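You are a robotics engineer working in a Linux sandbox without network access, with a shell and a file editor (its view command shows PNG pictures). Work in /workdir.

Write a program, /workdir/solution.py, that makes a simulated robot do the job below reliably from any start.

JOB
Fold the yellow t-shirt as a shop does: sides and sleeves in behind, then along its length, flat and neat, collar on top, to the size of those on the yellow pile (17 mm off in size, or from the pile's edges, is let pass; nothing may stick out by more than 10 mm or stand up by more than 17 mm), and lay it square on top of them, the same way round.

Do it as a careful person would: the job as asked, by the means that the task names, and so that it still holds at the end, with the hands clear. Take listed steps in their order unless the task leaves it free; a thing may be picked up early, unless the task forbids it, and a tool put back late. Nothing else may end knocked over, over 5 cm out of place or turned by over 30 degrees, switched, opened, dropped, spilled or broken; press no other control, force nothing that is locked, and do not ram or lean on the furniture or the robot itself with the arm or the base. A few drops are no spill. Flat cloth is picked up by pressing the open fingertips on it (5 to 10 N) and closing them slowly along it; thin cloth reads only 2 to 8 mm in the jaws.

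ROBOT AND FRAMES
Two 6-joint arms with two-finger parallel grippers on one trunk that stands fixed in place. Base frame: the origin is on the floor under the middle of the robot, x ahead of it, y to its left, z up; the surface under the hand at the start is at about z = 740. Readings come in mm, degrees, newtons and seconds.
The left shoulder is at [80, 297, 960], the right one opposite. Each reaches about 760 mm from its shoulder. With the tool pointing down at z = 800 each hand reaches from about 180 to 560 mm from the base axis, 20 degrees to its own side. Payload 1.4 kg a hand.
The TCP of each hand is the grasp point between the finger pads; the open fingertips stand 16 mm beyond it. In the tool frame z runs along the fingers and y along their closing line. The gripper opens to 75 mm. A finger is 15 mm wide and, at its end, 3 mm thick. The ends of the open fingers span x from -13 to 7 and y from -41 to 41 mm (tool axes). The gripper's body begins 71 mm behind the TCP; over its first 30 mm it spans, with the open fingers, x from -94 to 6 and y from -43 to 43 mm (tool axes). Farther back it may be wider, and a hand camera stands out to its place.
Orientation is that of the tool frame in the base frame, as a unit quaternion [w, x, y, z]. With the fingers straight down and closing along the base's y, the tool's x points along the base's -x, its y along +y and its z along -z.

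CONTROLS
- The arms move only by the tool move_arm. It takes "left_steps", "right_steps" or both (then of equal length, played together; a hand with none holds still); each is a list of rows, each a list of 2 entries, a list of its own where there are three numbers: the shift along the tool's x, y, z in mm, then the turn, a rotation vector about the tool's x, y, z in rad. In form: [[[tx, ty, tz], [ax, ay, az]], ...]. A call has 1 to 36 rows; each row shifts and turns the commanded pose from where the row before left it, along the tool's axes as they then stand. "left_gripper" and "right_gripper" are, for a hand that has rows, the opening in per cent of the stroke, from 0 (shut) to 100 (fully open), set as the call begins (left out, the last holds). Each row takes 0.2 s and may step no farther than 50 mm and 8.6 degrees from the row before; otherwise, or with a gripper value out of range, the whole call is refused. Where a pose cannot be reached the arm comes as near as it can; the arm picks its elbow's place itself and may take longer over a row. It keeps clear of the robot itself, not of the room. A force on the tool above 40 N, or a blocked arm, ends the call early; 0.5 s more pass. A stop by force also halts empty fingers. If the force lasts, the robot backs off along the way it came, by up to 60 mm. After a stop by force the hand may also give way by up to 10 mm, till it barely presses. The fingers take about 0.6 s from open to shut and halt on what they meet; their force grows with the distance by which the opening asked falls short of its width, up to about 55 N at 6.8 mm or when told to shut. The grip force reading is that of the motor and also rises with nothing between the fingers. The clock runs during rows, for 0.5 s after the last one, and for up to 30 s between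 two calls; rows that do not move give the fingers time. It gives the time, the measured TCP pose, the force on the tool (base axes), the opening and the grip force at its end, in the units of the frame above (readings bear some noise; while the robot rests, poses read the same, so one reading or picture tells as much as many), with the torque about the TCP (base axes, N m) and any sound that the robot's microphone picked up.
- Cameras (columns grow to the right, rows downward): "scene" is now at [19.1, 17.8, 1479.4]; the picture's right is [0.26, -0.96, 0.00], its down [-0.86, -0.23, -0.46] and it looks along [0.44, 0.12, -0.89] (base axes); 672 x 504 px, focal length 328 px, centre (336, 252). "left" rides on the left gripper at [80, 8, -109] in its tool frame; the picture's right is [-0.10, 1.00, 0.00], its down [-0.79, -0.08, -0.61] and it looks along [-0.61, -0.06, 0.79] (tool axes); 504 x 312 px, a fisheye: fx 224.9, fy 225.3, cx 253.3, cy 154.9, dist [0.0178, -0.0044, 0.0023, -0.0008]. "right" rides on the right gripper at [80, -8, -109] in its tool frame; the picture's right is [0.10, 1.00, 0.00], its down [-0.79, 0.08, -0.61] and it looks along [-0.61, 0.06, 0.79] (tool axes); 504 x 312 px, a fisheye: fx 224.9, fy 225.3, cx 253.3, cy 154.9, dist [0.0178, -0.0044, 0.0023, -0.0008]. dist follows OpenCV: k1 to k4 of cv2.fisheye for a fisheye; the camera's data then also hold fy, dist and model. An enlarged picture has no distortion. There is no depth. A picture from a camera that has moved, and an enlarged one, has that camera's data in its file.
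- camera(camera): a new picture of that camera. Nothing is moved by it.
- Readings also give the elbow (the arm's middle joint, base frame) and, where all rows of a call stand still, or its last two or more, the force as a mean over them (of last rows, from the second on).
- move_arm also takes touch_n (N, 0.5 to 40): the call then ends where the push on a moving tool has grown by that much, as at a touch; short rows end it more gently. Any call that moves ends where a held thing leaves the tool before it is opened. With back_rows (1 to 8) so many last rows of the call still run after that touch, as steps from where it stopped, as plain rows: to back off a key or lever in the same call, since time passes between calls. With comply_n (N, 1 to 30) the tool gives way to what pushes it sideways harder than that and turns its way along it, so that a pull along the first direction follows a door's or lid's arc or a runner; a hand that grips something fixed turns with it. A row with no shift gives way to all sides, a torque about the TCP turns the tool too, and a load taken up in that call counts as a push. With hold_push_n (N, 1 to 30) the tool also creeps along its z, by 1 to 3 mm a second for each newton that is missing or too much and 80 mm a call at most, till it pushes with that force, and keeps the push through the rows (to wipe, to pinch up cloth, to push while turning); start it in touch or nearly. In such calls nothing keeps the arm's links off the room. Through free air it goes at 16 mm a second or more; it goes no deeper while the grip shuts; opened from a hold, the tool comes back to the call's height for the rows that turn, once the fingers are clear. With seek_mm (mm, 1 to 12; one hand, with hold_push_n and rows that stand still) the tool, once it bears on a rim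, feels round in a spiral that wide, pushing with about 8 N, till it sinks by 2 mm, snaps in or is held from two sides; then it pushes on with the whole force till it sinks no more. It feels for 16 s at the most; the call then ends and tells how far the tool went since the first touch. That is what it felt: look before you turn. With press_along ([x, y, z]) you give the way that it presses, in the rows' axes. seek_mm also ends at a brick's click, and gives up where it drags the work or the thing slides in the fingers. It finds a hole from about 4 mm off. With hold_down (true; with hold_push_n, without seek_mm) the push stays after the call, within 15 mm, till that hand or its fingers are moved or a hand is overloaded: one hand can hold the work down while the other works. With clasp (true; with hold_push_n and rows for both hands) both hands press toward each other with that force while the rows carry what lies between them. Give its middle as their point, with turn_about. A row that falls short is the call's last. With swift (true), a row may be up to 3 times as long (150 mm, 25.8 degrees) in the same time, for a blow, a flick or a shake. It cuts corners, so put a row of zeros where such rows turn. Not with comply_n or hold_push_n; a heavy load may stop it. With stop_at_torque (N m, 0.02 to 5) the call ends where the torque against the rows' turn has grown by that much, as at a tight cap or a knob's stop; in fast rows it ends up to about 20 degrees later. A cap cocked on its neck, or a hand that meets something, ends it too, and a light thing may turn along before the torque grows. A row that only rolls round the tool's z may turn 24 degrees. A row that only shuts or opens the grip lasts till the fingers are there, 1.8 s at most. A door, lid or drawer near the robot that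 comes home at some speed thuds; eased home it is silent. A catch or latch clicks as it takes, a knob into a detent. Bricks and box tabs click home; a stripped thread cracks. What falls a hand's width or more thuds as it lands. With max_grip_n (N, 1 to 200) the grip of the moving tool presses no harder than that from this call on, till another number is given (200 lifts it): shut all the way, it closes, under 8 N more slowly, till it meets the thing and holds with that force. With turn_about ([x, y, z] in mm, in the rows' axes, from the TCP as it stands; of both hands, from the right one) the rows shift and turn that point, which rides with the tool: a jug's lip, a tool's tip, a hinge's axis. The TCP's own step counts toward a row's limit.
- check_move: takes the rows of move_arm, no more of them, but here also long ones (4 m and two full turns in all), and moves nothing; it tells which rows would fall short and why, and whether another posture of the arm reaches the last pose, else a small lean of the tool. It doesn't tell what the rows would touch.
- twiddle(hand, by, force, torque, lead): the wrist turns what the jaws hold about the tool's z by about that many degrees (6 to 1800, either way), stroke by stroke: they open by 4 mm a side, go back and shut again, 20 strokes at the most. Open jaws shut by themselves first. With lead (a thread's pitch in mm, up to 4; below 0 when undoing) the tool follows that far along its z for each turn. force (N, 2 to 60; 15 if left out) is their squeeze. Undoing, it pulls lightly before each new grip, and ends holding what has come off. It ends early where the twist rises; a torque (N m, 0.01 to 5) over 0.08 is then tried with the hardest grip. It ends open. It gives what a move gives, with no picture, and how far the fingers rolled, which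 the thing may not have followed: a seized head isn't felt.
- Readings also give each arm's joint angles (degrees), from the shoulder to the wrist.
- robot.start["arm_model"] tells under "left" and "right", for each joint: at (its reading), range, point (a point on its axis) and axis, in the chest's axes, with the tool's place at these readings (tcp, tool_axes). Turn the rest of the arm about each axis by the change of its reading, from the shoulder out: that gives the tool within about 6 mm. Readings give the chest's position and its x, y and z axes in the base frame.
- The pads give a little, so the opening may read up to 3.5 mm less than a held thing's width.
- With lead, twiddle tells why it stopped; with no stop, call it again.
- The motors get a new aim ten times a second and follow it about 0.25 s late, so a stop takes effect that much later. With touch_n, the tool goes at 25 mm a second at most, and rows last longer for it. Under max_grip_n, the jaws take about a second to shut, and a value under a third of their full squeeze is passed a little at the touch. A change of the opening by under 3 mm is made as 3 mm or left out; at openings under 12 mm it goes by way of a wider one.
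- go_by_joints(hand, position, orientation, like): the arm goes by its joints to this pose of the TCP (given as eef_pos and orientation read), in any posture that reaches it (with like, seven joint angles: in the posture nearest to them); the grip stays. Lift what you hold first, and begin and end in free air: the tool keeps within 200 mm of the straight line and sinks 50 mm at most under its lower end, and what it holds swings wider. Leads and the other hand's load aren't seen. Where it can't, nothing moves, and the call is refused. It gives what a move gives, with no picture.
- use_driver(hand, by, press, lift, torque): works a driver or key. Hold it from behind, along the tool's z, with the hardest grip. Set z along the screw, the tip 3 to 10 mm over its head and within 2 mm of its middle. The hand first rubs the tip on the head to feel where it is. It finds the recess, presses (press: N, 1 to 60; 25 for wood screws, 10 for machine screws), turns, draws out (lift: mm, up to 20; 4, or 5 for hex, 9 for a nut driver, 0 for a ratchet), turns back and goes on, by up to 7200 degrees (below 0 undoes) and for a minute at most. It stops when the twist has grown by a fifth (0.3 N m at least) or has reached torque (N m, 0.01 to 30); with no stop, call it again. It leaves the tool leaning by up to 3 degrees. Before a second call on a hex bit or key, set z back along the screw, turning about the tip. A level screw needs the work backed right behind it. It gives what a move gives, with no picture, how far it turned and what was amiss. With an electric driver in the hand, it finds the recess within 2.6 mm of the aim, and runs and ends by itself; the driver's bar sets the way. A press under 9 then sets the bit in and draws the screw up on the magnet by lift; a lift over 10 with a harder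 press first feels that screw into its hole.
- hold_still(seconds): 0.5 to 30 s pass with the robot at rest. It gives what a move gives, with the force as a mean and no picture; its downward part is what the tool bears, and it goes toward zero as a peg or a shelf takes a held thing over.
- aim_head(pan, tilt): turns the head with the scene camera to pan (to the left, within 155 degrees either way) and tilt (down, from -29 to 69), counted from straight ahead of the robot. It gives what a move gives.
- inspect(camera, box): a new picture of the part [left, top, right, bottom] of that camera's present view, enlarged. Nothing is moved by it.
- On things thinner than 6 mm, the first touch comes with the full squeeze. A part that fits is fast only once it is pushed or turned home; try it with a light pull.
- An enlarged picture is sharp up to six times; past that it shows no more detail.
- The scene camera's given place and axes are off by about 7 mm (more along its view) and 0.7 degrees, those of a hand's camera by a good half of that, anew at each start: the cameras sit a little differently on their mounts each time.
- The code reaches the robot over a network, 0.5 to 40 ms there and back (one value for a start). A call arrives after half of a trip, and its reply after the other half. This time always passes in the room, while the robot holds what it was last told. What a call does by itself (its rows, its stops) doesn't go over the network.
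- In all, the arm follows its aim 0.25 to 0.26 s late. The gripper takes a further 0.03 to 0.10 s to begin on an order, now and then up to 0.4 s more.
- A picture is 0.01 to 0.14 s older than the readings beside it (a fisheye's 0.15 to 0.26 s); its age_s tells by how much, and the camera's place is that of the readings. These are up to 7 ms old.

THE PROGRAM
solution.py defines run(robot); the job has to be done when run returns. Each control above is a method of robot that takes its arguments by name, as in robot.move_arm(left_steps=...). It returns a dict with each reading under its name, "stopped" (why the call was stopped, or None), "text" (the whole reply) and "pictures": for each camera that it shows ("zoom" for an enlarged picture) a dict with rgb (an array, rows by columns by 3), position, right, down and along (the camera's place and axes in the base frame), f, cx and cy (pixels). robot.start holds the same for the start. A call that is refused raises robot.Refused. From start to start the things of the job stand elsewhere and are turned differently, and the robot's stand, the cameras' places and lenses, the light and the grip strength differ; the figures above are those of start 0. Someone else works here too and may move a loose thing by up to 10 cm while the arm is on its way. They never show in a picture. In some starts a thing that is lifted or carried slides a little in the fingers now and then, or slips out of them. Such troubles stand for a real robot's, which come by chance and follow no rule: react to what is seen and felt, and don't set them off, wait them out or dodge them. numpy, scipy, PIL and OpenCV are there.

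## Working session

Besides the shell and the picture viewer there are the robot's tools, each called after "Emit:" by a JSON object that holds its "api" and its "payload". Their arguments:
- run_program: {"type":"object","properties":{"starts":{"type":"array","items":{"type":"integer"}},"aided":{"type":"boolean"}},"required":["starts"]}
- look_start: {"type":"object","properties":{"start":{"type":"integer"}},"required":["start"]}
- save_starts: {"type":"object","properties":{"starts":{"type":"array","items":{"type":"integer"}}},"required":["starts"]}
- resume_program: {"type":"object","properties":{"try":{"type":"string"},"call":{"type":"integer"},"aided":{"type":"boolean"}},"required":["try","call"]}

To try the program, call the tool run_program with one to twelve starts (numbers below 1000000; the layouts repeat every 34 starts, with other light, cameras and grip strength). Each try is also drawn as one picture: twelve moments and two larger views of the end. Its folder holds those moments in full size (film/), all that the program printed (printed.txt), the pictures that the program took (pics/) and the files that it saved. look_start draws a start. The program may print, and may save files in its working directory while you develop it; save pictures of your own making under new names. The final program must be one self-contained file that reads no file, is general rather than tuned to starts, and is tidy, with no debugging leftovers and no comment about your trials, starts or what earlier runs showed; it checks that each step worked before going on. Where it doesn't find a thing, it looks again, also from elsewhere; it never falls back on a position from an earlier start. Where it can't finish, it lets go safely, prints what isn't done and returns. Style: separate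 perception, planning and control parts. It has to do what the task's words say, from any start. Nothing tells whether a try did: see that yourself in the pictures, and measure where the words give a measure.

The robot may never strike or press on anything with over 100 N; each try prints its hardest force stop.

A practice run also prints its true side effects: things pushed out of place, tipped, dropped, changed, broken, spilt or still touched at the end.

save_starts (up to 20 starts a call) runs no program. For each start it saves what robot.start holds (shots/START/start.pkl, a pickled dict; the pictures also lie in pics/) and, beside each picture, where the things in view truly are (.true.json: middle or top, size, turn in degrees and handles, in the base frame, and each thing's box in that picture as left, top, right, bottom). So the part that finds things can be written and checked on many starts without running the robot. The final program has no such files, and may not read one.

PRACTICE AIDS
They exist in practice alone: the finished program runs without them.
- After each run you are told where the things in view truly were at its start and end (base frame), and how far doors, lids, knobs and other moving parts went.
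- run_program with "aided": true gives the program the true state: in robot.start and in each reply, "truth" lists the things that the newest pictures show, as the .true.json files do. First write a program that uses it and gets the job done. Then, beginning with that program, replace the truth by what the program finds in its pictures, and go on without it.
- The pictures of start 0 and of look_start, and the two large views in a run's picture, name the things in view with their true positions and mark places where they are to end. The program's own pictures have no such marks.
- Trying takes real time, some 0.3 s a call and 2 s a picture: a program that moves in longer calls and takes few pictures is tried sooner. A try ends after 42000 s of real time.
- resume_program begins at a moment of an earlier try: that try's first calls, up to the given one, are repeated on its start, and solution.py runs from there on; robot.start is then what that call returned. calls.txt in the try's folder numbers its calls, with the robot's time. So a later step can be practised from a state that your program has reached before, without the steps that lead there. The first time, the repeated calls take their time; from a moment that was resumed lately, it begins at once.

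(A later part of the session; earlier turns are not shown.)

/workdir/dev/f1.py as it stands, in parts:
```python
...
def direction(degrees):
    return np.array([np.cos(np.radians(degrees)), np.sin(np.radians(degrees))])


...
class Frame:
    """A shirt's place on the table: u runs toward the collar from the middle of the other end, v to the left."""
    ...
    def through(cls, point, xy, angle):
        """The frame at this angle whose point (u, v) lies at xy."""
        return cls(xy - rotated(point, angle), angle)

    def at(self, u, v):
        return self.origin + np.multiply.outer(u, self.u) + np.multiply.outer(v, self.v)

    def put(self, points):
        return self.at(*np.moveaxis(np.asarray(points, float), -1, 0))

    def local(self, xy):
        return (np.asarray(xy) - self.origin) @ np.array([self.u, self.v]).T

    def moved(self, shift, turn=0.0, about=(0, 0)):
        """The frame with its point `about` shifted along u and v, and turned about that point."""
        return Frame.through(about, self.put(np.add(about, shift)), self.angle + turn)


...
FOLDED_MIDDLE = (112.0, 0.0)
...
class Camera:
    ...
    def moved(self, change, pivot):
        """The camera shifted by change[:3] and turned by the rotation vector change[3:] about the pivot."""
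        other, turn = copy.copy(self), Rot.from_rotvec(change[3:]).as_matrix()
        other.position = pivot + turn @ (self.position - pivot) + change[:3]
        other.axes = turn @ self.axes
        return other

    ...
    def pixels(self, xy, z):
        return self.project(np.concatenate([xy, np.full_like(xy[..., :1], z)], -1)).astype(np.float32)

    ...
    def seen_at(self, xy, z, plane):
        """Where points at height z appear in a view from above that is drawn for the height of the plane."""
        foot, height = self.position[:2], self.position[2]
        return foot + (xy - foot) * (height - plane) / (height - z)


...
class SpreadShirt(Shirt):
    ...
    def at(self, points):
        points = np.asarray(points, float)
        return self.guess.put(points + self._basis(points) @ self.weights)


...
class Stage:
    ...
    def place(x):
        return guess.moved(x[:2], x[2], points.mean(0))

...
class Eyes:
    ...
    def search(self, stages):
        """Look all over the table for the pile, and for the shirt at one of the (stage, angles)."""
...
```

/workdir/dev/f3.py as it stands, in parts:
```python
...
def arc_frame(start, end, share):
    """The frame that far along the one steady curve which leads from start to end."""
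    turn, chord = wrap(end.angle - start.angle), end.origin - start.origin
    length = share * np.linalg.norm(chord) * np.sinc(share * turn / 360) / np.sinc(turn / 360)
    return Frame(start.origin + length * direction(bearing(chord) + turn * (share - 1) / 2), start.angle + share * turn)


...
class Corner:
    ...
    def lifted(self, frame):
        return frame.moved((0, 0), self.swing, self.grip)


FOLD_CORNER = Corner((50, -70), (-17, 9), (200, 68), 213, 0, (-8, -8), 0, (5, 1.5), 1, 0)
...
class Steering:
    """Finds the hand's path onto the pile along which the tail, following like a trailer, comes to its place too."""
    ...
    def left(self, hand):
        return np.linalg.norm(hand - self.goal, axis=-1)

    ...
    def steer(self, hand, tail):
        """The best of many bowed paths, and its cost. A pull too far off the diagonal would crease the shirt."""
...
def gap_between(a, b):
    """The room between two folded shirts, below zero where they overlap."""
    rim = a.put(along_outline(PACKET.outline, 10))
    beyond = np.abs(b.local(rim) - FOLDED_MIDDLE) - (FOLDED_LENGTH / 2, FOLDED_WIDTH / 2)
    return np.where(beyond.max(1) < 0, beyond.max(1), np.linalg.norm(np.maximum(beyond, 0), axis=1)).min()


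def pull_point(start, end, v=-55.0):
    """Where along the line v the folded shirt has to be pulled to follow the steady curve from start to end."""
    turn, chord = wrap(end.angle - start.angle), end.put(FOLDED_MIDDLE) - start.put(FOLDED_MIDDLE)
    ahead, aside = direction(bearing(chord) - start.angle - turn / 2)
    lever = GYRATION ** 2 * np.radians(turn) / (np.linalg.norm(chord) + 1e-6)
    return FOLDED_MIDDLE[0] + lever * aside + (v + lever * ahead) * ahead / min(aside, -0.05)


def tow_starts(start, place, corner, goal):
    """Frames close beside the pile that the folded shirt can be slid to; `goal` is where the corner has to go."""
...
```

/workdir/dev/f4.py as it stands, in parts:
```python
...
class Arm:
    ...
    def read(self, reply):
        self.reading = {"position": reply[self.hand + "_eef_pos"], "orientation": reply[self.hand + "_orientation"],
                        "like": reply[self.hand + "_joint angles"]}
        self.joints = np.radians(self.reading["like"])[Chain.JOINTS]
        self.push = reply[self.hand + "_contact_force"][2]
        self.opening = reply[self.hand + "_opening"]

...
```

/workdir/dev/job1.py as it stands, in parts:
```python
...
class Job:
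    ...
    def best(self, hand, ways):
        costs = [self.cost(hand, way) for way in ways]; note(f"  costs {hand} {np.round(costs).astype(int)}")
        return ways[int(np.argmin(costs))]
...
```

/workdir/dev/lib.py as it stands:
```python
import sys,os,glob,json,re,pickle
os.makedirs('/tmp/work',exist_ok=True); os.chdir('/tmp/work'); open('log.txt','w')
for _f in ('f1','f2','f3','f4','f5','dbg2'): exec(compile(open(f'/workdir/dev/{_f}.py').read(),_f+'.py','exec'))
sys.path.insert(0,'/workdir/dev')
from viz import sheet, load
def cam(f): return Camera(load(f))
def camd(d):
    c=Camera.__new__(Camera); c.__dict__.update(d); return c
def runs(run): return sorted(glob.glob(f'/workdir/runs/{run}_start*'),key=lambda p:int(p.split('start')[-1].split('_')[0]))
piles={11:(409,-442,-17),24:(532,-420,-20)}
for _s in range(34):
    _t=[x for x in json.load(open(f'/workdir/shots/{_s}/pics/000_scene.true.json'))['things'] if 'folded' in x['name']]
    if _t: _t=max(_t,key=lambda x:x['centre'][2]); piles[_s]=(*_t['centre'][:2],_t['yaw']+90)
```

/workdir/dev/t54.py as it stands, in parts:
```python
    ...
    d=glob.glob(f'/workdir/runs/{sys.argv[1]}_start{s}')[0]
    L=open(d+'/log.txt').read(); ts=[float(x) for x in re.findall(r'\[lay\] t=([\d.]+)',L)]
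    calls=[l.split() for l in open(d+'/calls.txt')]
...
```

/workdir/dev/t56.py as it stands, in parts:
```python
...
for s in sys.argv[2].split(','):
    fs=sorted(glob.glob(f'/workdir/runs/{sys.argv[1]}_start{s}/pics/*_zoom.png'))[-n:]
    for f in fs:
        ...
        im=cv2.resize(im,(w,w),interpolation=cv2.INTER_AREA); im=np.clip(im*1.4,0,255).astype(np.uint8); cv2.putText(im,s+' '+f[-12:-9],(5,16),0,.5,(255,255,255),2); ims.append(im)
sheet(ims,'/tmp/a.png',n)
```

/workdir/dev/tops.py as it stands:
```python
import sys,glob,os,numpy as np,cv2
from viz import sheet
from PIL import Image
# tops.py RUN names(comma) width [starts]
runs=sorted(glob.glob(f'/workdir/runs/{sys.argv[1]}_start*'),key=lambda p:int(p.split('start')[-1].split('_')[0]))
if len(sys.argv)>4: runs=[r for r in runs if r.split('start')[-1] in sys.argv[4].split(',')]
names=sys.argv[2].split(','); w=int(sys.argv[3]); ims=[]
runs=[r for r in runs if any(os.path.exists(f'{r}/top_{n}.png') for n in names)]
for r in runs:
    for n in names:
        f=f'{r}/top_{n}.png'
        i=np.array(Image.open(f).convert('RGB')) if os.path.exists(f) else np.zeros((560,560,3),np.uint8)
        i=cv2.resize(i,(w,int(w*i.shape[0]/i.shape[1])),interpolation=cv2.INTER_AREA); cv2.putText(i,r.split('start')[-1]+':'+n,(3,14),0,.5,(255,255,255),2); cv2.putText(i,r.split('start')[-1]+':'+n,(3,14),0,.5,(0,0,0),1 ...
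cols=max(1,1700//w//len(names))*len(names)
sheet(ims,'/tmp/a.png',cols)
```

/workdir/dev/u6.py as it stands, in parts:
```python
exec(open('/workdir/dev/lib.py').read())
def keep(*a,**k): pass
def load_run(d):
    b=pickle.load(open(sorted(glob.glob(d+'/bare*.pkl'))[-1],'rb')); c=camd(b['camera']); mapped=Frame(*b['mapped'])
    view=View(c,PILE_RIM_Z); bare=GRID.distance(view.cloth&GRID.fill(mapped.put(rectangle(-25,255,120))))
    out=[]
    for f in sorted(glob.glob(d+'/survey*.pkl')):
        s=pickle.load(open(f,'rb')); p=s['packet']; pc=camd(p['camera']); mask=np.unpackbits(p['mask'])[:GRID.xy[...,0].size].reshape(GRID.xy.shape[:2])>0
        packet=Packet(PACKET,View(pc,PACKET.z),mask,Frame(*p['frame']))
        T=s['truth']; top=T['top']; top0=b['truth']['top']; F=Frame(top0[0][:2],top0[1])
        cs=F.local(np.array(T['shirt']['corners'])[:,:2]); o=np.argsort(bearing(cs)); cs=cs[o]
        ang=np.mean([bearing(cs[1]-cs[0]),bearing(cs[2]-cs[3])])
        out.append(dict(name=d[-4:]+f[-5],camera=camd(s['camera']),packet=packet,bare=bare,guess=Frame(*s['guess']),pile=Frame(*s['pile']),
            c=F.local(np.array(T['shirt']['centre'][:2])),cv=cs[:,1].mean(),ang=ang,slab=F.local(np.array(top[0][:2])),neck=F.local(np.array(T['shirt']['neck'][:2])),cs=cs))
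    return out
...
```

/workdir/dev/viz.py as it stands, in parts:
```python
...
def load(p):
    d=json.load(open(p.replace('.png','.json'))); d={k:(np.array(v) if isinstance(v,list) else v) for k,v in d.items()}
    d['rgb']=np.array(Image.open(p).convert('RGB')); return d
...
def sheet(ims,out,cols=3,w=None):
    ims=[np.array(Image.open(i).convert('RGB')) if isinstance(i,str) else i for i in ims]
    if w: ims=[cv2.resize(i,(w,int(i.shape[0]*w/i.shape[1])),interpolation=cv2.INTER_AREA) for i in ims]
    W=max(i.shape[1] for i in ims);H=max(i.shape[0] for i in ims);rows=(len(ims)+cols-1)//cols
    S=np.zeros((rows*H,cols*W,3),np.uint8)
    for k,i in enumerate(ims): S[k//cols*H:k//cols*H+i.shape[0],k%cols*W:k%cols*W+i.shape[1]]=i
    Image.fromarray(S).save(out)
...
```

View /workdir/runs/033_start2273/film.png

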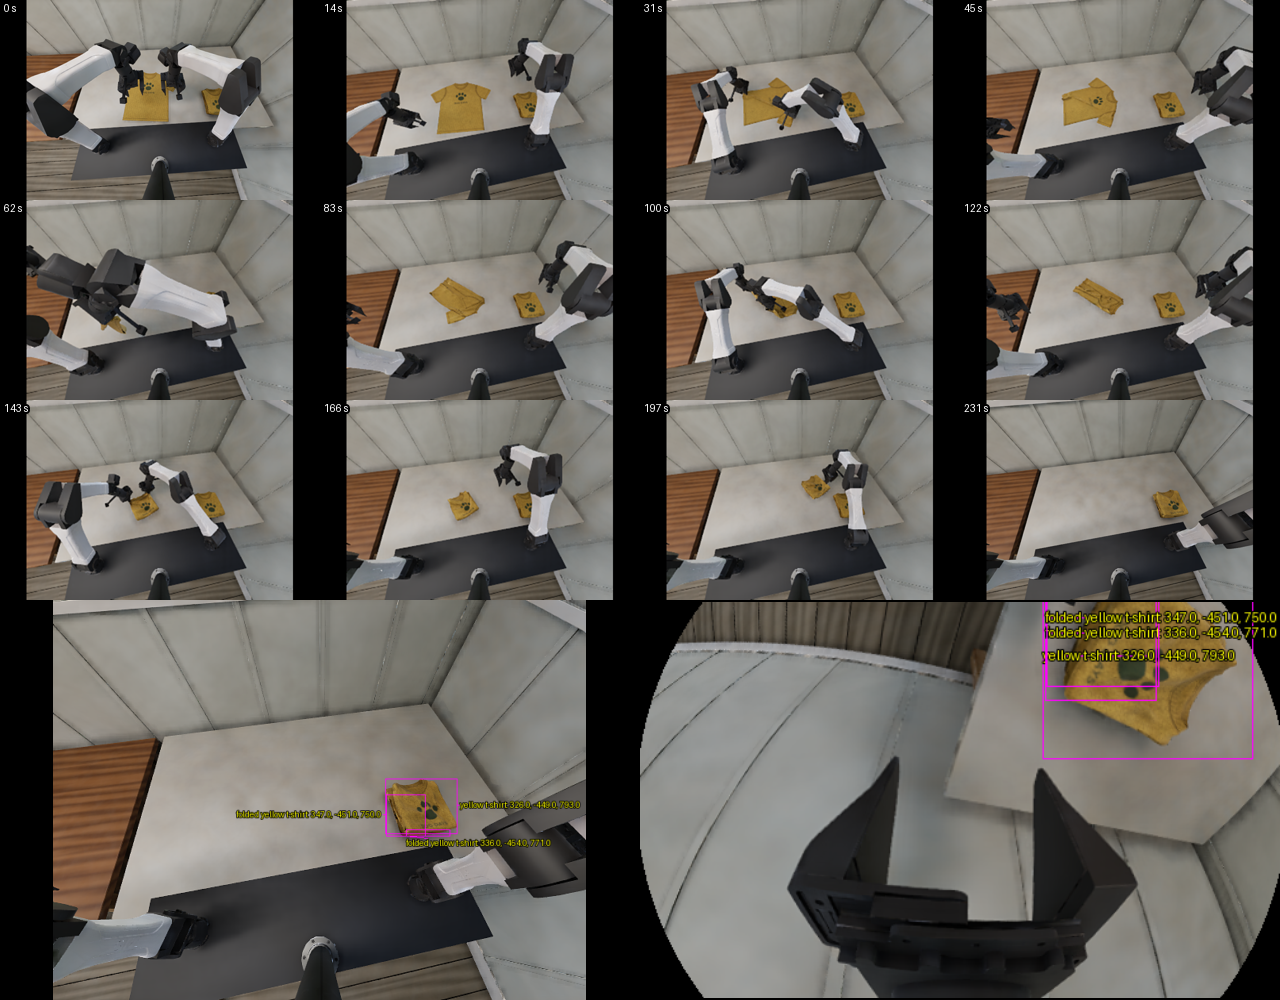

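```bash
cd /workdir/dev; cat > t57.py <<'EOF'
exec(open('/workdir/dev/lib.py').read())
base=np.array([60.,-300])
print('piles',{k:tuple(np.round(v)) for k,v in piles.items()})
starts=[]
for d in runs('033'):
    m=re.search(r'^folded: at \[\s*(\S+)\s+(\S+)\s*\] (\S+)',open(d+'/log.txt').read(),re.M); f=Frame([float(m.group(1)),float(m.group(2))],float(m.group(3))); starts.append(f); print(d[-4:],f.put(FOLDED_MIDDLE),f.angle)
start=starts[3]
for k in 2,32,30,20,24:
    x,y,a=piles[k]; place=Frame.through(FOLDED_MIDDLE,np.array([x,y]),a); c=FOLD_CORNER
    st=Steering(place.moved(c.aside),c,c.grip,base); out=[]
    for frame in tow_starts(start,place,c,st.goal):
        cost=st.steer(frame.put(c.grip),c.lifted(frame).put(c.tail))[1]
        wanted=pull_point(start,frame); at=np.clip(wanted,45,160)
        r=np.linalg.norm(frame.put([(at,-55),c.grip])-base,axis=1)
        out.append((cost,r[0],r[1],wanted,frame,st.probe))
    print('layout',k,piles[k])
    for lim in 560,590,610,630,650,680,720:
        o=[x for x in out if x[1]<lim]
        if o: o=min(o,key=lambda x:x[0]); print(f'   lim {lim} cost {o[0]:.1f} reach {o[1]:.0f} {o[2]:.0f} at {o[3]:.0f} to {o[4].put(FOLDED_MIDDLE)} {o[4].angle-a:.0f} {o[5]}')
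EOF
python3 t57.py
```

```text
piles {11: (409, -442, -17), 24: (532, -420, -20), 0: (367.0, -370.0, 20.0), 1: (373.0, -417.0, 1.0), 2: (404.0, -302.0, -13.0), 3: (370.0, -378.0, 6.0), 4: (422.0, -376.0, 16.0), 5: (370.0, -526.0, -18.0), 6: (324.0, -461.0, 28.0), 7: (309.0, -401.0, -27.0), 8: (395.0, -349.0, 0.0), 9: (368.0, -305.0, 12.0), 10: (317.0, -292.0, 30.0), 12: (365.0, -348.0, -20.0), 13: (319.0, -362.0, -2.0), 14: (275.0, -351.0, 3.0), 15: (363.0, -464.0, 18.0), 16: (479.0, -476.0, 14.0), 17: (371.0, -486.0, 28.0), 18: (396.0, -285.0, 4.0), 19: (380.0, -452.0, -28.0), 20: (526.0, -349.0, -16.0), 21: (310.0, -425.0, -20.0), 22: (328.0, -383.0, 3.0), 23: (363.0, -329.0, 2.0), 25: (354.0, -352.0, -14.0), 26: (308.0, -332.0, 14.0), 27: (406.0, -446.0, 0.0), 28: (313.0, -513.0, 6.0), 29: (337.0, -453.0, -1.0), 30: (484.0, -344.0, -20.0), 31: (364.0, -472.0, 26.0), 32: (452.0, -307.0, -12.0), 33: (321.0, -425.0, -24.0)}
2244 [433.7  29. ] 29.0
2246 [419.2  58.9] 25.8
2259 [413.5  58. ] 37.3
2264 [428.2  39.2] 26.2
2265 [416.5  57. ] 26.4
2268 [404.1  60.3] 19.1
2269 [426.2  57.4] 27.2
2273 [422.8  57.8] 19.4
2274 [436.5  59.6] 21.4
2275 [421.7  33.2] 17.7
2276 [419.8  46.6] 22.8
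2277 [410.   53.5] 19.6
layout 2 (404.0, -302.0, -13.0)
   lim 560 cost 14.6 reach 553 457 at 196 to [ 579.  -118.5] -10 {'miss': 5.3, 'slip': array([ 45.8,  47.3,  37.7,  18.6,  -9.3, -34.9]), 'bows': array([ -30., -150.]), 'over': 0.0}
   lim 590 cost 3.2 reach 583 480 at 189 to [ 604.9 -129.9] -5 {'miss': 0.3, 'slip': array([ 32.1,  30.8,  23.4,   9.6,  -8.1, -25.8]), 'bows': array([ -30., -100.]), 'over': 0.0}
   lim 610 cost 3.2 reach 583 480 at 189 to [ 604.9 -129.9] -5 {'miss': 0.3, 'slip': array([ 32.1,  30.8,  23.4,   9.6,  -8.1, -25.8]), 'bows': array([ -30., -100.]), 'over': 0.0}
   lim 630 cost 0.7 reach 628 521 at 188 to [ 645.6 -135.7] 0 {'miss': -0.6, 'slip': array([ 9.6,  9.7,  8.4,  4.2, -0.7, -5.8]), 'bows': array([-15., -30.]), 'over': 0.0}
   lim 650 cost 0.4 reach 642 531 at 172 to [ 637.5 -112.7] 15 {'miss': -0.4, 'slip': array([  8.5,   3.7,  -0.7,  -6.4, -12.2, -16.6]), 'bows': array([-45., -50.]), 'over': 0.0}
   lim 680 cost 0.3 reach 668 561 at 157 to [ 660.4 -130. ] 25 {'miss': -0.8, 'slip': array([-23.7, -18.3, -12.7,  -8.9,  -6.4,  -3.4]), 'bows': array([-15.,   0.]), 'over': 0.0}
   lim 720 cost 0.3 reach 668 561 at 157 to [ 660.4 -130. ] 25 {'miss': -0.8, 'slip': array([-23.7, -18.3, -12.7,  -8.9,  -6.4,  -3.4]), 'bows': array([-15.,   0.]), 'over': 0.0}
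layout 32 (452.0, -307.0, -12.0)
   lim 560 cost 95.6 reach 542 447 at 199 to [561.3 -98.2] -10 {'miss': 13.2, 'slip': array([ 99.5,  71.6,  41.3,   3.9, -28.3, -39.1]), 'bows': array([-150., -180.]), 'over': 0.0}
   lim 590 cost 19.6 reach 588 482 at 182 to [ 601.4 -121. ] 0 {'miss': 5.5, 'slip': array([ 57.5,  45.7,  28.8,   4.7, -25.3, -44.4]), 'bows': array([ -75., -160.]), 'over': 0.0}
   lim 610 cost 14.6 reach 598 500 at 207 to [ 623.8 -120.5] -10 {'miss': 5.3, 'slip': array([ 45.8,  47.3,  37.7,  18.6,  -9.3, -34.9]), 'bows': array([ -30., -150.]), 'over': 0.0}
   lim 630 cost 3.2 reach 628 524 at 198 to [ 649.9 -131.4] -5 {'miss': 0.3, 'slip': array([ 32.1,  30.8,  23.4,   9.6,  -8.1, -25.8]), 'bows': array([ -30., -100.]), 'over': 0.0}
   lim 650 cost 3.2 reach 628 524 at 198 to [ 649.9 -131.4] -5 {'miss': 0.3, 'slip': array([ 32.1,  30.8,  23.4,   9.6,  -8.1, -25.8]), 'bows': array([ -30., -100.]), 'over': 0.0}
   lim 680 cost 0.5 reach 675 566 at 189 to [ 685.5 -130.2] 5 {'miss': 0.5, 'slip': array([11.9,  7.5,  3.9, -0.9, -5.1, -8.3]), 'bows': array([-30., -30.]), 'over': 0.0}
   lim 720 cost 0.4 reach 686 575 at 178 to [ 682.2 -113.7] 15 {'miss': -0.4, 'slip': array([  8.5,   3.7,  -0.7,  -6.4, -12.2, -16.6]), 'bows': array([-45., -50.]), 'over': 0.2}
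layout 30 (484.0, -344.0, -20.0)
   lim 560 cost 182.1 reach 558 467 at 206 to [ 596.1 -135.2] -10 {'miss': 31.5, 'slip': array([106.5,  78.3,  47. ,   8.5, -24.6, -36.3]), 'bows': array([-150., -180.]), 'over': 0.0}
   lim 590 cost 95.6 reach 580 487 at 205 to [ 621.3 -152.5] -10 {'miss': 13.2, 'slip': array([ 99.5,  71.6,  41.3,   3.9, -28.3, -39.1]), 'bows': array([-150., -180.]), 'over': 0.0}
   lim 610 cost 44.0 reach 609 513 at 208 to [ 651.2 -165.6] -10 {'miss': 9.9, 'slip': array([ 73.7,  60.8,  42.1,  15.3, -18.8, -40.4]), 'bows': array([ -75., -180.]), 'over': 0.0}
   lim 630 cost 19.6 reach 626 521 at 186 to [ 657.9 -180.6] 0 {'miss': 5.5, 'slip': array([ 57.5,  45.7,  28.8,   4.7, -25.3, -44.4]), 'bows': array([ -75., -160.]), 'over': 0.0}
   lim 650 cost 14.6 reach 636 539 at 208 to [ 680.1 -183.2] -10 {'miss': 5.3, 'slip': array([ 45.8,  47.3,  37.7,  18.6,  -9.3, -34.9]), 'bows': array([ -30., -150.]), 'over': 0.0}
   lim 680 cost 3.2 reach 665 562 at 199 to [ 704.4 -197.6] -5 {'miss': 0.3, 'slip': array([ 32.1,  30.8,  23.4,   9.6,  -8.1, -25.8]), 'bows': array([ -30., -100.]), 'over': 0.0}
   lim 720 cost 3.2 reach 665 562 at 199 to [ 704.4 -197.6] -5 {'miss': 0.3, 'slip': array([ 32.1,  30.8,  23.4,   9.6,  -8.1, -25.8]), 'bows': array([ -30., -100.]), 'over': 0.0}
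layout 20 (526.0, -349.0, -16.0)
   lim 560 cost 369.4 reach 559 459 at 188 to [ 585.  -132.1] -5 {'miss': 56.7, 'slip': array([109.5,  82.2,  49.9,   9.8, -24.8, -36.9]), 'bows': array([-143.9, -172.6]), 'over': 0.0}
   lim 590 cost 215.1 reach 583 481 at 190 to [ 610.7 -143.3] -5 {'miss': 39.7, 'slip': array([102.5,  75.3,  44.1,   5. , -28.7, -40. ]), 'bows': array([-143.9, -172.6]), 'over': 0.0}
   lim 610 cost 123.1 reach 608 502 at 184 to [ 630.9 -150.5] 0 {'miss': 27.8, 'slip': array([ 90.5,  64. ,  34.6,  -2.7, -35. , -45.1]), 'bows': array([-143.9, -172.6]), 'over': 0.0}
   lim 630 cost 95.6 reach 614 516 at 208 to [ 649.6 -148.4] -10 {'miss': 13.2, 'slip': array([ 99.5,  71.6,  41.3,   3.9, -28.3, -39.1]), 'bows': array([-150., -180.]), 'over': 0.0}
   lim 650 cost 44.0 reach 643 544 at 211 to [ 680.3 -159.4] -10 {'miss': 9.9, 'slip': array([ 73.7,  60.8,  42.1,  15.3, -18.8, -40.4]), 'bows': array([ -75., -180.]), 'over': 0.0}
   lim 680 cost 14.6 reach 672 571 at 211 to [ 710.4 -174.9] -10 {'miss': 5.3, 'slip': array([ 45.8,  47.3,  37.7,  18.6,  -9.3, -34.9]), 'bows': array([ -30., -150.]), 'over': 0.0}
   lim 720 cost 10.6 reach 702 597 at 202 to [ 735.7 -187.6] -5 {'miss': 0.3, 'slip': array([ 32.1,  30.8,  23.4,   9.6,  -8.1, -25.8]), 'bows': array([ -30., -100.]), 'over': 21.7}
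layout 24 (532, -420, -20)
   lim 560 cost 520.9 reach 544 448 at 182 to [ 588.4 -186.4] -10 {'miss': 67.2, 'slip': array([120.5,  92.6,  58.5,  17.9, -17.1, -30.5]), 'bows': array([-150., -180.]), 'over': 0.0}
   lim 590 cost 257.6 reach 589 481 at 167 to [ 622.2 -221.9] 0 {'miss': 47.4, 'slip': array([ 98. ,  71.1,  40.4,   1.4, -32.3, -43.2]), 'bows': array([-140.7, -168.9]), 'over': 0.0}
   lim 610 cost 182.1 reach 598 499 at 189 to [ 644.1 -211.2] -10 {'miss': 31.5, 'slip': array([106.5,  78.3,  47. ,   8.5, -24.6, -36.3]), 'bows': array([-150., -180.]), 'over': 0.0}
   lim 630 cost 95.6 reach 623 522 at 189 to [ 669.3 -228.5] -10 {'miss': 13.2, 'slip': array([ 99.5,  71.6,  41.3,   3.9, -28.3, -39.1]), 'bows': array([-150., -180.]), 'over': 0.0}
   lim 650 cost 47.3 reach 650 544 at 182 to [ 689.2 -241.1] -5 {'miss': 9.3, 'slip': array([ 78.6,  59.2,  36.4,   6.2, -27.5, -43.9]), 'bows': array([-105., -180.]), 'over': 0.0}
   lim 680 cost 16.3 reach 678 572 at 183 to [ 717.3 -257.8] -5 {'miss': 5.6, 'slip': array([ 49.2,  46.6,  34.6,  13.7, -16.2, -40.4]), 'bows': array([ -45., -160.]), 'over': 0.0}
   lim 720 cost 15.0 reach 683 580 at 193 to [ 728.1 -259.2] -10 {'miss': 5.3, 'slip': array([ 45.8,  47.3,  37.7,  18.6,  -9.3, -34.9]), 'bows': array([ -30., -150.]), 'over': 4.5}
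```

```bash
cd /workdir/dev; cat > t58.py <<'EOF'
exec(open('/workdir/dev/lib.py').read())
from PIL import Image
# t58.py RUN : height map of the shirt on the pile from the last survey picture and the end picture
ims=[]
U,V=np.meshgrid(np.arange(250,-25,-1.25),np.arange(125,-125,-1.25),indexing='ij')
for d in runs(sys.argv[1]):
    fs=sorted(glob.glob(d+'/survey*.pkl'))
    if not fs: continue
    s=pickle.load(open(fs[-1],'rb')); A=camd(s['camera']); B=cam(sorted(glob.glob(d+'/pics/*_zoom.png'))[-1]); P=Frame(*s['pile'])
    def gray(c): return np.log(c.rgb.astype(np.float32)[...,:2].sum(2)+20)
    gA,gB=cv2.GaussianBlur(gray(A),(0,0),.7),cv2.GaussianBlur(gray(B),(0,0),1.5)
    def top(c,g,z,off=(0,0),ang=0):
        F=P.moved(off,ang,(113,0)); t=cv2.remap(g,c.pixels(F.at(U,V),z),None,cv2.INTER_LINEAR)
        t=t-cv2.GaussianBlur(t,(0,0),5); return t/np.sqrt(cv2.GaussianBlur(t*t,(0,0),5)+1e-4)
    inside=(U>10)&(U<205)&(abs(V)<80)
    a0=top(A,gA,806); best=max(((( a0*top(B,gB,806,(du,dv)))[inside].mean(),du,dv) for du in range(-24,25,2) for dv in range(-24,25,2)))
    zs=np.arange(780,836,1.5); As=[top(A,gA,z) for z in zs]
    def vol(off,ang): return np.array([cv2.GaussianBlur(a*top(B,gB,z,off,ang),(0,0),6) for a,z in zip(As,zs)])
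    m=P.put((113,0)); e=P.local(B.seen_at(m,807,806)-m+P.origin)-P.local(A.seen_at(m,807,806)-m+P.origin); n=e[::-1]*(1,-1)/np.linalg.norm(e)
    o=max(((vol(np.array(best[1:])+k*n,ang).max(0)[inside].mean(),k,ang) for k in (-3,-1.5,0,1.5,3) for ang in (-1.5,0,1.5)))
    Vv=vol(np.array(best[1:])+o[1]*n,o[2]); Vs=Vv+np.array([cv2.GaussianBlur(x,(0,0),10) for x in Vv])
    H=zs[Vs.argmax(0)]; H=H-np.median(H[inside]); conf=Vv.max(0)
    col=cv2.applyColorMap(np.clip((H+20)*255/40,0,255).astype(np.uint8),cv2.COLORMAP_JET)[...,::-1].copy(); col[(conf<.3)|(U<-5)|(U>232)|(abs(V)>100)]=0
    pic=cv2.remap(B.rgb,B.pixels(P.moved(best[1:]).at(U,V),806),None,cv2.INTER_LINEAR); pic=np.clip(pic*1.3,0,255).astype(np.uint8)
    T=s['truth']['shirt']; im=np.hstack([pic,col]); cv2.putText(im,f"{d[-4:]} top {T['top_z']-782:.0f}",(5,14),0,.5,(255,255,255),1); ims.append(im)
    print(d[-4:],best,o,e)
sheet(ims,'/tmp/a.png',4)
EOF
time python3 t58.py 033
```

```text
2244 (0.4224007, 0, 6) (0.59665203, 0, 0) [-0.2 -0.7]
2246 (0.40472034, -2, 4) (0.55540967, 0, 0) [ 0.2 -0.4]
2259 (0.28430519, -2, 4) (0.48043007, 0, 0) [-0.4 -0.9]
2264 (0.46513495, 0, 2) (0.58373284, 0, 0) [ 0.2 -0.4]
2265 (0.3741743, 0, 4) (0.5636277, 0, 0) [ 0.2 -0.5]
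2268 (0.4486254, -2, 0) (0.5910231, 1.5, -1.5) [ 0.2 -0.3]
2269 (0.42158753, 6, 4) (0.54969966, 0, 0) [ 0.1 -0.4]
2273 (0.36287764, -4, 0) (0.56102204, -1.5, 1.5) [ 0.  -0.7]
2274 (0.4073233, -2, -2) (0.53363127, -1.5, 0) [ 0.3 -0.3]
2275 (0.29760677, 0, 8) (0.533699, 0, -1.5) [-0.4 -0.9]
2276 (0.37795156, 0, -2) (0.55288863, -1.5, 0) [ 0.2 -0.4]
2277 (0.48269305, 0, 2) (0.62837726, 0, 0) [ 0.1 -0.5]
real	1m24.964s
user	1m24.889s
sys	0m0.188s
```

View /tmp/a.png

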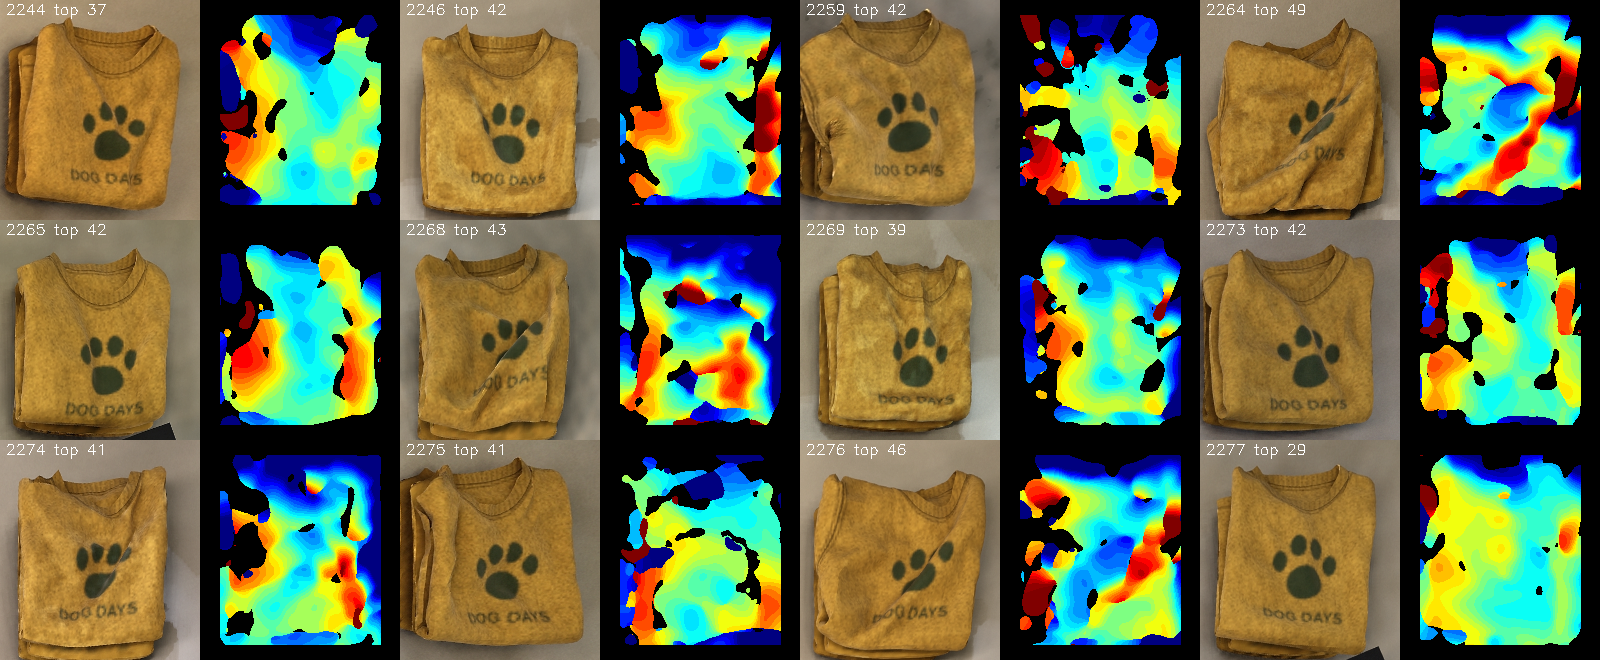

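```bash
cd /workdir/dev; python3 tops.py 033 strip1,packet1,packet2 185
```

```text
(no output)
```

View /tmp/a.png

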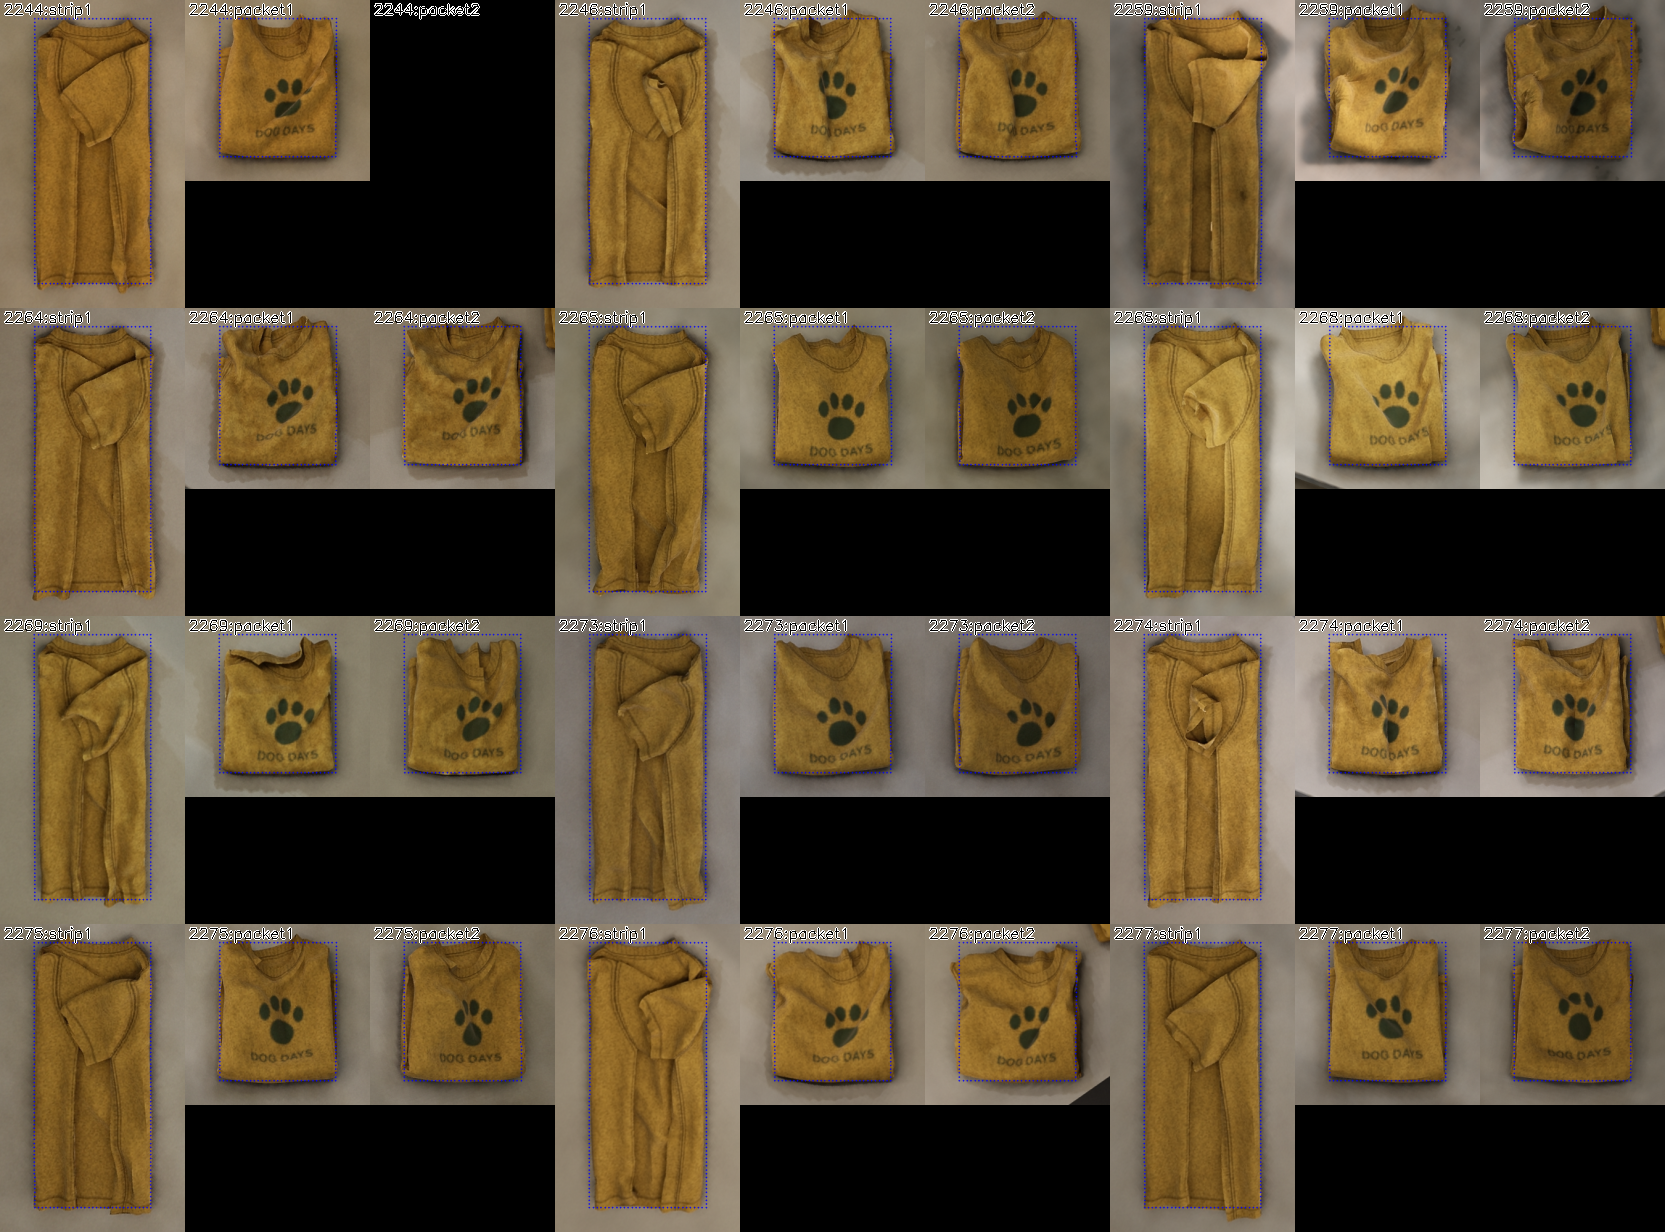

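```bash
cd /workdir/dev; for i in 1 3 4 5; do cp f$i.py f${i}_033.py; done; cat > t59.py <<'EOF'
exec(open('/workdir/dev/lib.py').read())
base=np.array([60.,-300])
start=Frame.through(FOLDED_MIDDLE,np.array([422.,52]),24)
def starts(start, place, aim, corner, goal):
    for turn in range(-10, 46, 5):
        for way in range(-60, 11, 7):
            for distance in range(170, 400, 10):
                frame = Frame.through(corner.grip, goal + distance * direction(aim.angle + 90 + way), aim.angle + turn)
                passing = (gap_between(arc_frame(start, frame, share), place) > 14 for share in (0.7, 0.8, 0.9))
                if gap_between(frame, place) > 22 and all(passing):
                    yield frame
                    break
for k in 2,11,32,30,20,24:
  x,y,a=piles[k]; place=Frame.through(FOLDED_MIDDLE,np.array([x,y]),a); c=FOLD_CORNER
  print('layout',k,piles[k])
  for skew in 0,10,15,20,25,30,35:
    aim=place.moved((0,0),skew,(-20,0))
    st=Steering(aim.moved(c.aside),c,c.grip,base); out=[]
    direct=st.steer(start.put(c.grip),start.put(c.tail))[1]
    for frame in starts(start,place,aim,c,st.goal):
        cost=st.steer(frame.put(c.grip),c.lifted(frame).put(c.tail))[1]
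        wanted=pull_point(start,frame); at=np.clip(wanted,45,160)
        r=np.linalg.norm(frame.put([(at,-55),c.grip])-base,axis=1)
        over=(np.maximum(r - (600, 530), 0) / (15, 30)) ** 2
        out.append((cost+over.sum()+min(abs(wanted - at) / 15, 4),r[0],r[1],wanted,frame,st.probe,cost))
    o=min(out,key=lambda x:x[0]); print(f'   skew {skew} direct {direct:.1f} cost {o[0]:.1f} ({o[6]:.1f}) reach {o[1]:.0f} {o[2]:.0f} at {o[3]:.0f} to {o[4].put(FOLDED_MIDDLE)} {o[4].angle-aim.angle:.0f} left {st.left(o[4].put(c.grip)):.0f} {o[5]["slip"]}')
EOF
python3 t59.py
```

```text
layout 2 (404.0, -302.0, -13.0)
   skew 0 direct 656.5 cost 2.4 (1.4) reach 615 540 at 132 to [602.1 -87.5] 45 left 330 [ -1.6 -10.4 -19.5 -26.7 -30.7 -30.2]
   skew 10 direct 314.2 cost 0.9 (0.9) reach 587 479 at 156 to [573.5 -89.4] 10 left 270 [ 17.3  10.7   2.8  -6.7 -15.9 -23.6]
   skew 15 direct 187.9 cost 0.1 (0.1) reach 597 499 at 148 to [579.2 -78.4] 15 left 280 [-12.2 -11.3  -9.7  -8.8  -6.9  -4.1]
   skew 20 direct 95.7 cost 0.0 (0.0) reach 573 478 at 145 to [554.3 -69.6] 10 left 260 [-15.4  -8.2  -4.5  -3.7  -4.2  -5.6]
   skew 25 direct 41.0 cost 0.1 (0.1) reach 538 457 at 132 to [522.5 -61.2] 10 left 240 [-5.8 -6.2 -7.5 -8.5 -8.9 -8.7]
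   skew 30 direct 22.3 cost 0.0 (0.0) reach 511 436 at 125 to [499.2 -59. ] 5 left 220 [-0.6 -4.4 -7.2 -7.8 -6.7 -4.1]
   skew 35 direct 12.4 cost 0.0 (0.0) reach 483 423 at 111 to [474.6 -48.9] 5 left 210 [-0.1 -3.  -5.8 -7.6 -8.5 -8.7]
layout 11 (409, -442, -17)
   skew 0 direct 1020.8 cost 1.5 (1.4) reach 593 541 at 119 to [ 621.5 -241.8] 45 left 330 [ -1.6 -10.4 -19.5 -26.7 -30.7 -30.2]
   skew 10 direct 574.4 cost 0.2 (0.2) reach 597 528 at 128 to [ 624.8 -236.6] 25 left 310 [-22.6 -16.  -11.3 -10.2 -10.5 -11.2]
   skew 15 direct 390.4 cost 0.1 (0.1) reach 569 495 at 129 to [ 599.4 -231.2] 15 left 280 [-12.2 -11.3  -9.7  -8.8  -6.9  -4.1]
   skew 20 direct 239.0 cost 0.0 (0.0) reach 542 470 at 127 to [ 575.2 -220.7] 10 left 260 [-15.4  -8.2  -4.5  -3.7  -4.2  -5.6]
   skew 25 direct 124.4 cost 0.1 (0.1) reach 508 447 at 118 to [ 544. -210.] 10 left 240 [-5.8 -6.2 -7.5 -8.5 -8.9 -8.7]
   skew 30 direct 50.4 cost 0.0 (0.0) reach 482 424 at 114 to [ 520.9 -206.3] 5 left 220 [-0.6 -4.4 -7.2 -7.8 -6.7 -4.1]
   skew 35 direct 19.5 cost 0.0 (0.0) reach 456 408 at 106 to [ 497.1 -194.4] 5 left 210 [-0.1 -3.  -5.8 -7.6 -8.5 -8.7]
layout 32 (452.0, -307.0, -12.0)
   skew 0 direct 1003.8 cost 8.7 (3.2) reach 625 524 at 203 to [ 653.9 -138.5] -10 left 280 [ 28.9  31.9  26.9  14.7  -2.1 -20.6]
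   skew 10 direct 587.2 cost 3.2 (1.1) reach 612 505 at 183 to [ 626.4 -127.2] -10 left 250 [11.7 13.4 12.2  9.7  6.6  3.1]
   skew 15 direct 414.0 cost 1.5 (0.8) reach 602 492 at 170 to [ 599.5 -102.8] -5 left 240 [16.5 13.3  8.5  3.8 -0.5 -4.6]
   skew 20 direct 269.4 cost 0.3 (0.3) reach 605 521 at 138 to [582.8 -66.9] 20 left 260 [  0.3  -7.9 -14.3 -18.4 -19.2 -17.4]
   skew 25 direct 157.2 cost 0.1 (0.1) reach 589 499 at 142 to [566.2 -64.2] 10 left 240 [-5.8 -6.2 -7.5 -8.5 -8.9 -8.7]
   skew 30 direct 81.2 cost 0.0 (0.0) reach 562 477 at 136 to [542.9 -62.4] 5 left 220 [-0.6 -4.4 -7.2 -7.8 -6.7 -4.1]
   skew 35 direct 44.1 cost 0.0 (0.0) reach 536 463 at 125 to [518.1 -52.7] 5 left 210 [-0.1 -3.  -5.8 -7.6 -8.5 -8.7]
layout 30 (484.0, -344.0, -20.0)
   skew 0 direct 1734.1 cost 23.1 (16.3) reach 631 530 at 195 to [ 669.3 -181.8] -5 left 260 [ 49.2  46.6  34.6  13.7 -16.2 -40.4]
   skew 10 direct 1232.7 cost 6.3 (3.6) reach 617 512 at 183 to [ 648.1 -179.2] -10 left 230 [ 30.6  34.5  28.3  15.6  -3.5 -24.7]
   skew 15 direct 997.5 cost 5.0 (3.8) reach 606 499 at 177 to [ 629.6 -161.7] -10 left 220 [ 30.9  34.7  28.6  15.9  -3.6 -25.3]
   skew 20 direct 778.6 cost 4.7 (3.8) reach 602 494 at 174 to [ 616.6 -138.7] -10 left 220 [ 30.9  34.7  28.6  15.9  -3.6 -25.3]
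   skew 25 direct 580.8 cost 2.0 (1.1) reach 614 506 at 157 to [ 610.8 -122.5] 0 left 220 [ 30.2  17.2   4.8  -5.4 -13.3 -18.7]
   skew 30 direct 408.1 cost 0.6 (0.4) reach 607 525 at 137 to [ 599.7 -101.1] 15 left 230 [  7.4  -2.2 -11.2 -17.6 -21.3 -22.5]
   skew 35 direct 265.1 cost 0.0 (0.0) reach 591 503 at 140 to [ 584.9 -101.4] 5 left 210 [-0.1 -3.  -5.8 -7.6 -8.5 -8.7]
layout 20 (526.0, -349.0, -16.0)
   skew 0 direct 1880.1 cost 38.9 (19.6) reach 662 554 at 187 to [ 688.  -173.9] 0 left 250 [ 57.5  45.7  28.8   4.7 -25.3 -44.4]
   skew 10 direct 1368.1 cost 17.5 (3.6) reach 652 545 at 185 to [ 678.2 -173.1] -10 left 230 [ 30.6  34.5  28.3  15.6  -3.5 -24.7]
   skew 15 direct 1123.7 cost 12.1 (3.8) reach 640 531 at 178 to [ 658.5 -157. ] -10 left 220 [ 30.9  34.7  28.6  15.9  -3.6 -25.3]
   skew 20 direct 893.8 cost 10.1 (3.8) reach 635 525 at 175 to [ 644. -135.] -10 left 220 [ 30.9  34.7  28.6  15.9  -3.6 -25.3]
   skew 25 direct 683.0 cost 6.5 (3.9) reach 622 511 at 167 to [ 622.6 -123. ] -10 left 210 [ 31.2  34.9  29.   16.2  -3.7 -25.9]
   skew 30 direct 496.3 cost 3.6 (1.3) reach 623 522 at 151 to [ 614.  -107.7] 0 left 210 [ 31.   18.8   6.5  -4.9 -15.  -23. ]
   skew 35 direct 338.3 cost 1.1 (0.8) reach 607 508 at 149 to [ 598.1 -102.1] -5 left 200 [ 27.5  17.3   7.9  -0.1  -6.9 -12.3]
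layout 24 (532, -420, -20)
   skew 0 direct 2112.5 cost 45.2 (19.6) reach 673 564 at 175 to [ 705.9 -256.6] 0 left 250 [ 57.5  45.7  28.8   4.7 -25.3 -44.4]
   skew 10 direct 1581.0 cost 22.6 (3.6) reach 663 554 at 173 to [ 696.1 -255.2] -10 left 230 [ 30.6  34.5  28.3  15.6  -3.5 -24.7]
   skew 15 direct 1320.6 cost 15.3 (3.8) reach 650 540 at 167 to [ 677.6 -237.7] -10 left 220 [ 30.9  34.7  28.6  15.9  -3.6 -25.3]
   skew 20 direct 1071.2 cost 12.1 (3.8) reach 643 532 at 164 to [ 664.6 -214.7] -10 left 220 [ 30.9  34.7  28.6  15.9  -3.6 -25.3]
   skew 25 direct 838.4 cost 6.9 (3.9) reach 626 517 at 157 to [ 644.1 -201.2] -10 left 210 [ 31.2  34.9  29.   16.2  -3.7 -25.9]
   skew 30 direct 627.3 cost 3.1 (1.3) reach 620 529 at 143 to [ 636.6 -185.4] 0 left 210 [ 31.   18.8   6.5  -4.9 -15.  -23. ]
   skew 35 direct 442.7 cost 0.9 (0.8) reach 605 514 at 142 to [ 621.2 -178.7] -5 left 200 [ 27.5  17.3   7.9  -0.1  -6.9 -12.3]
```

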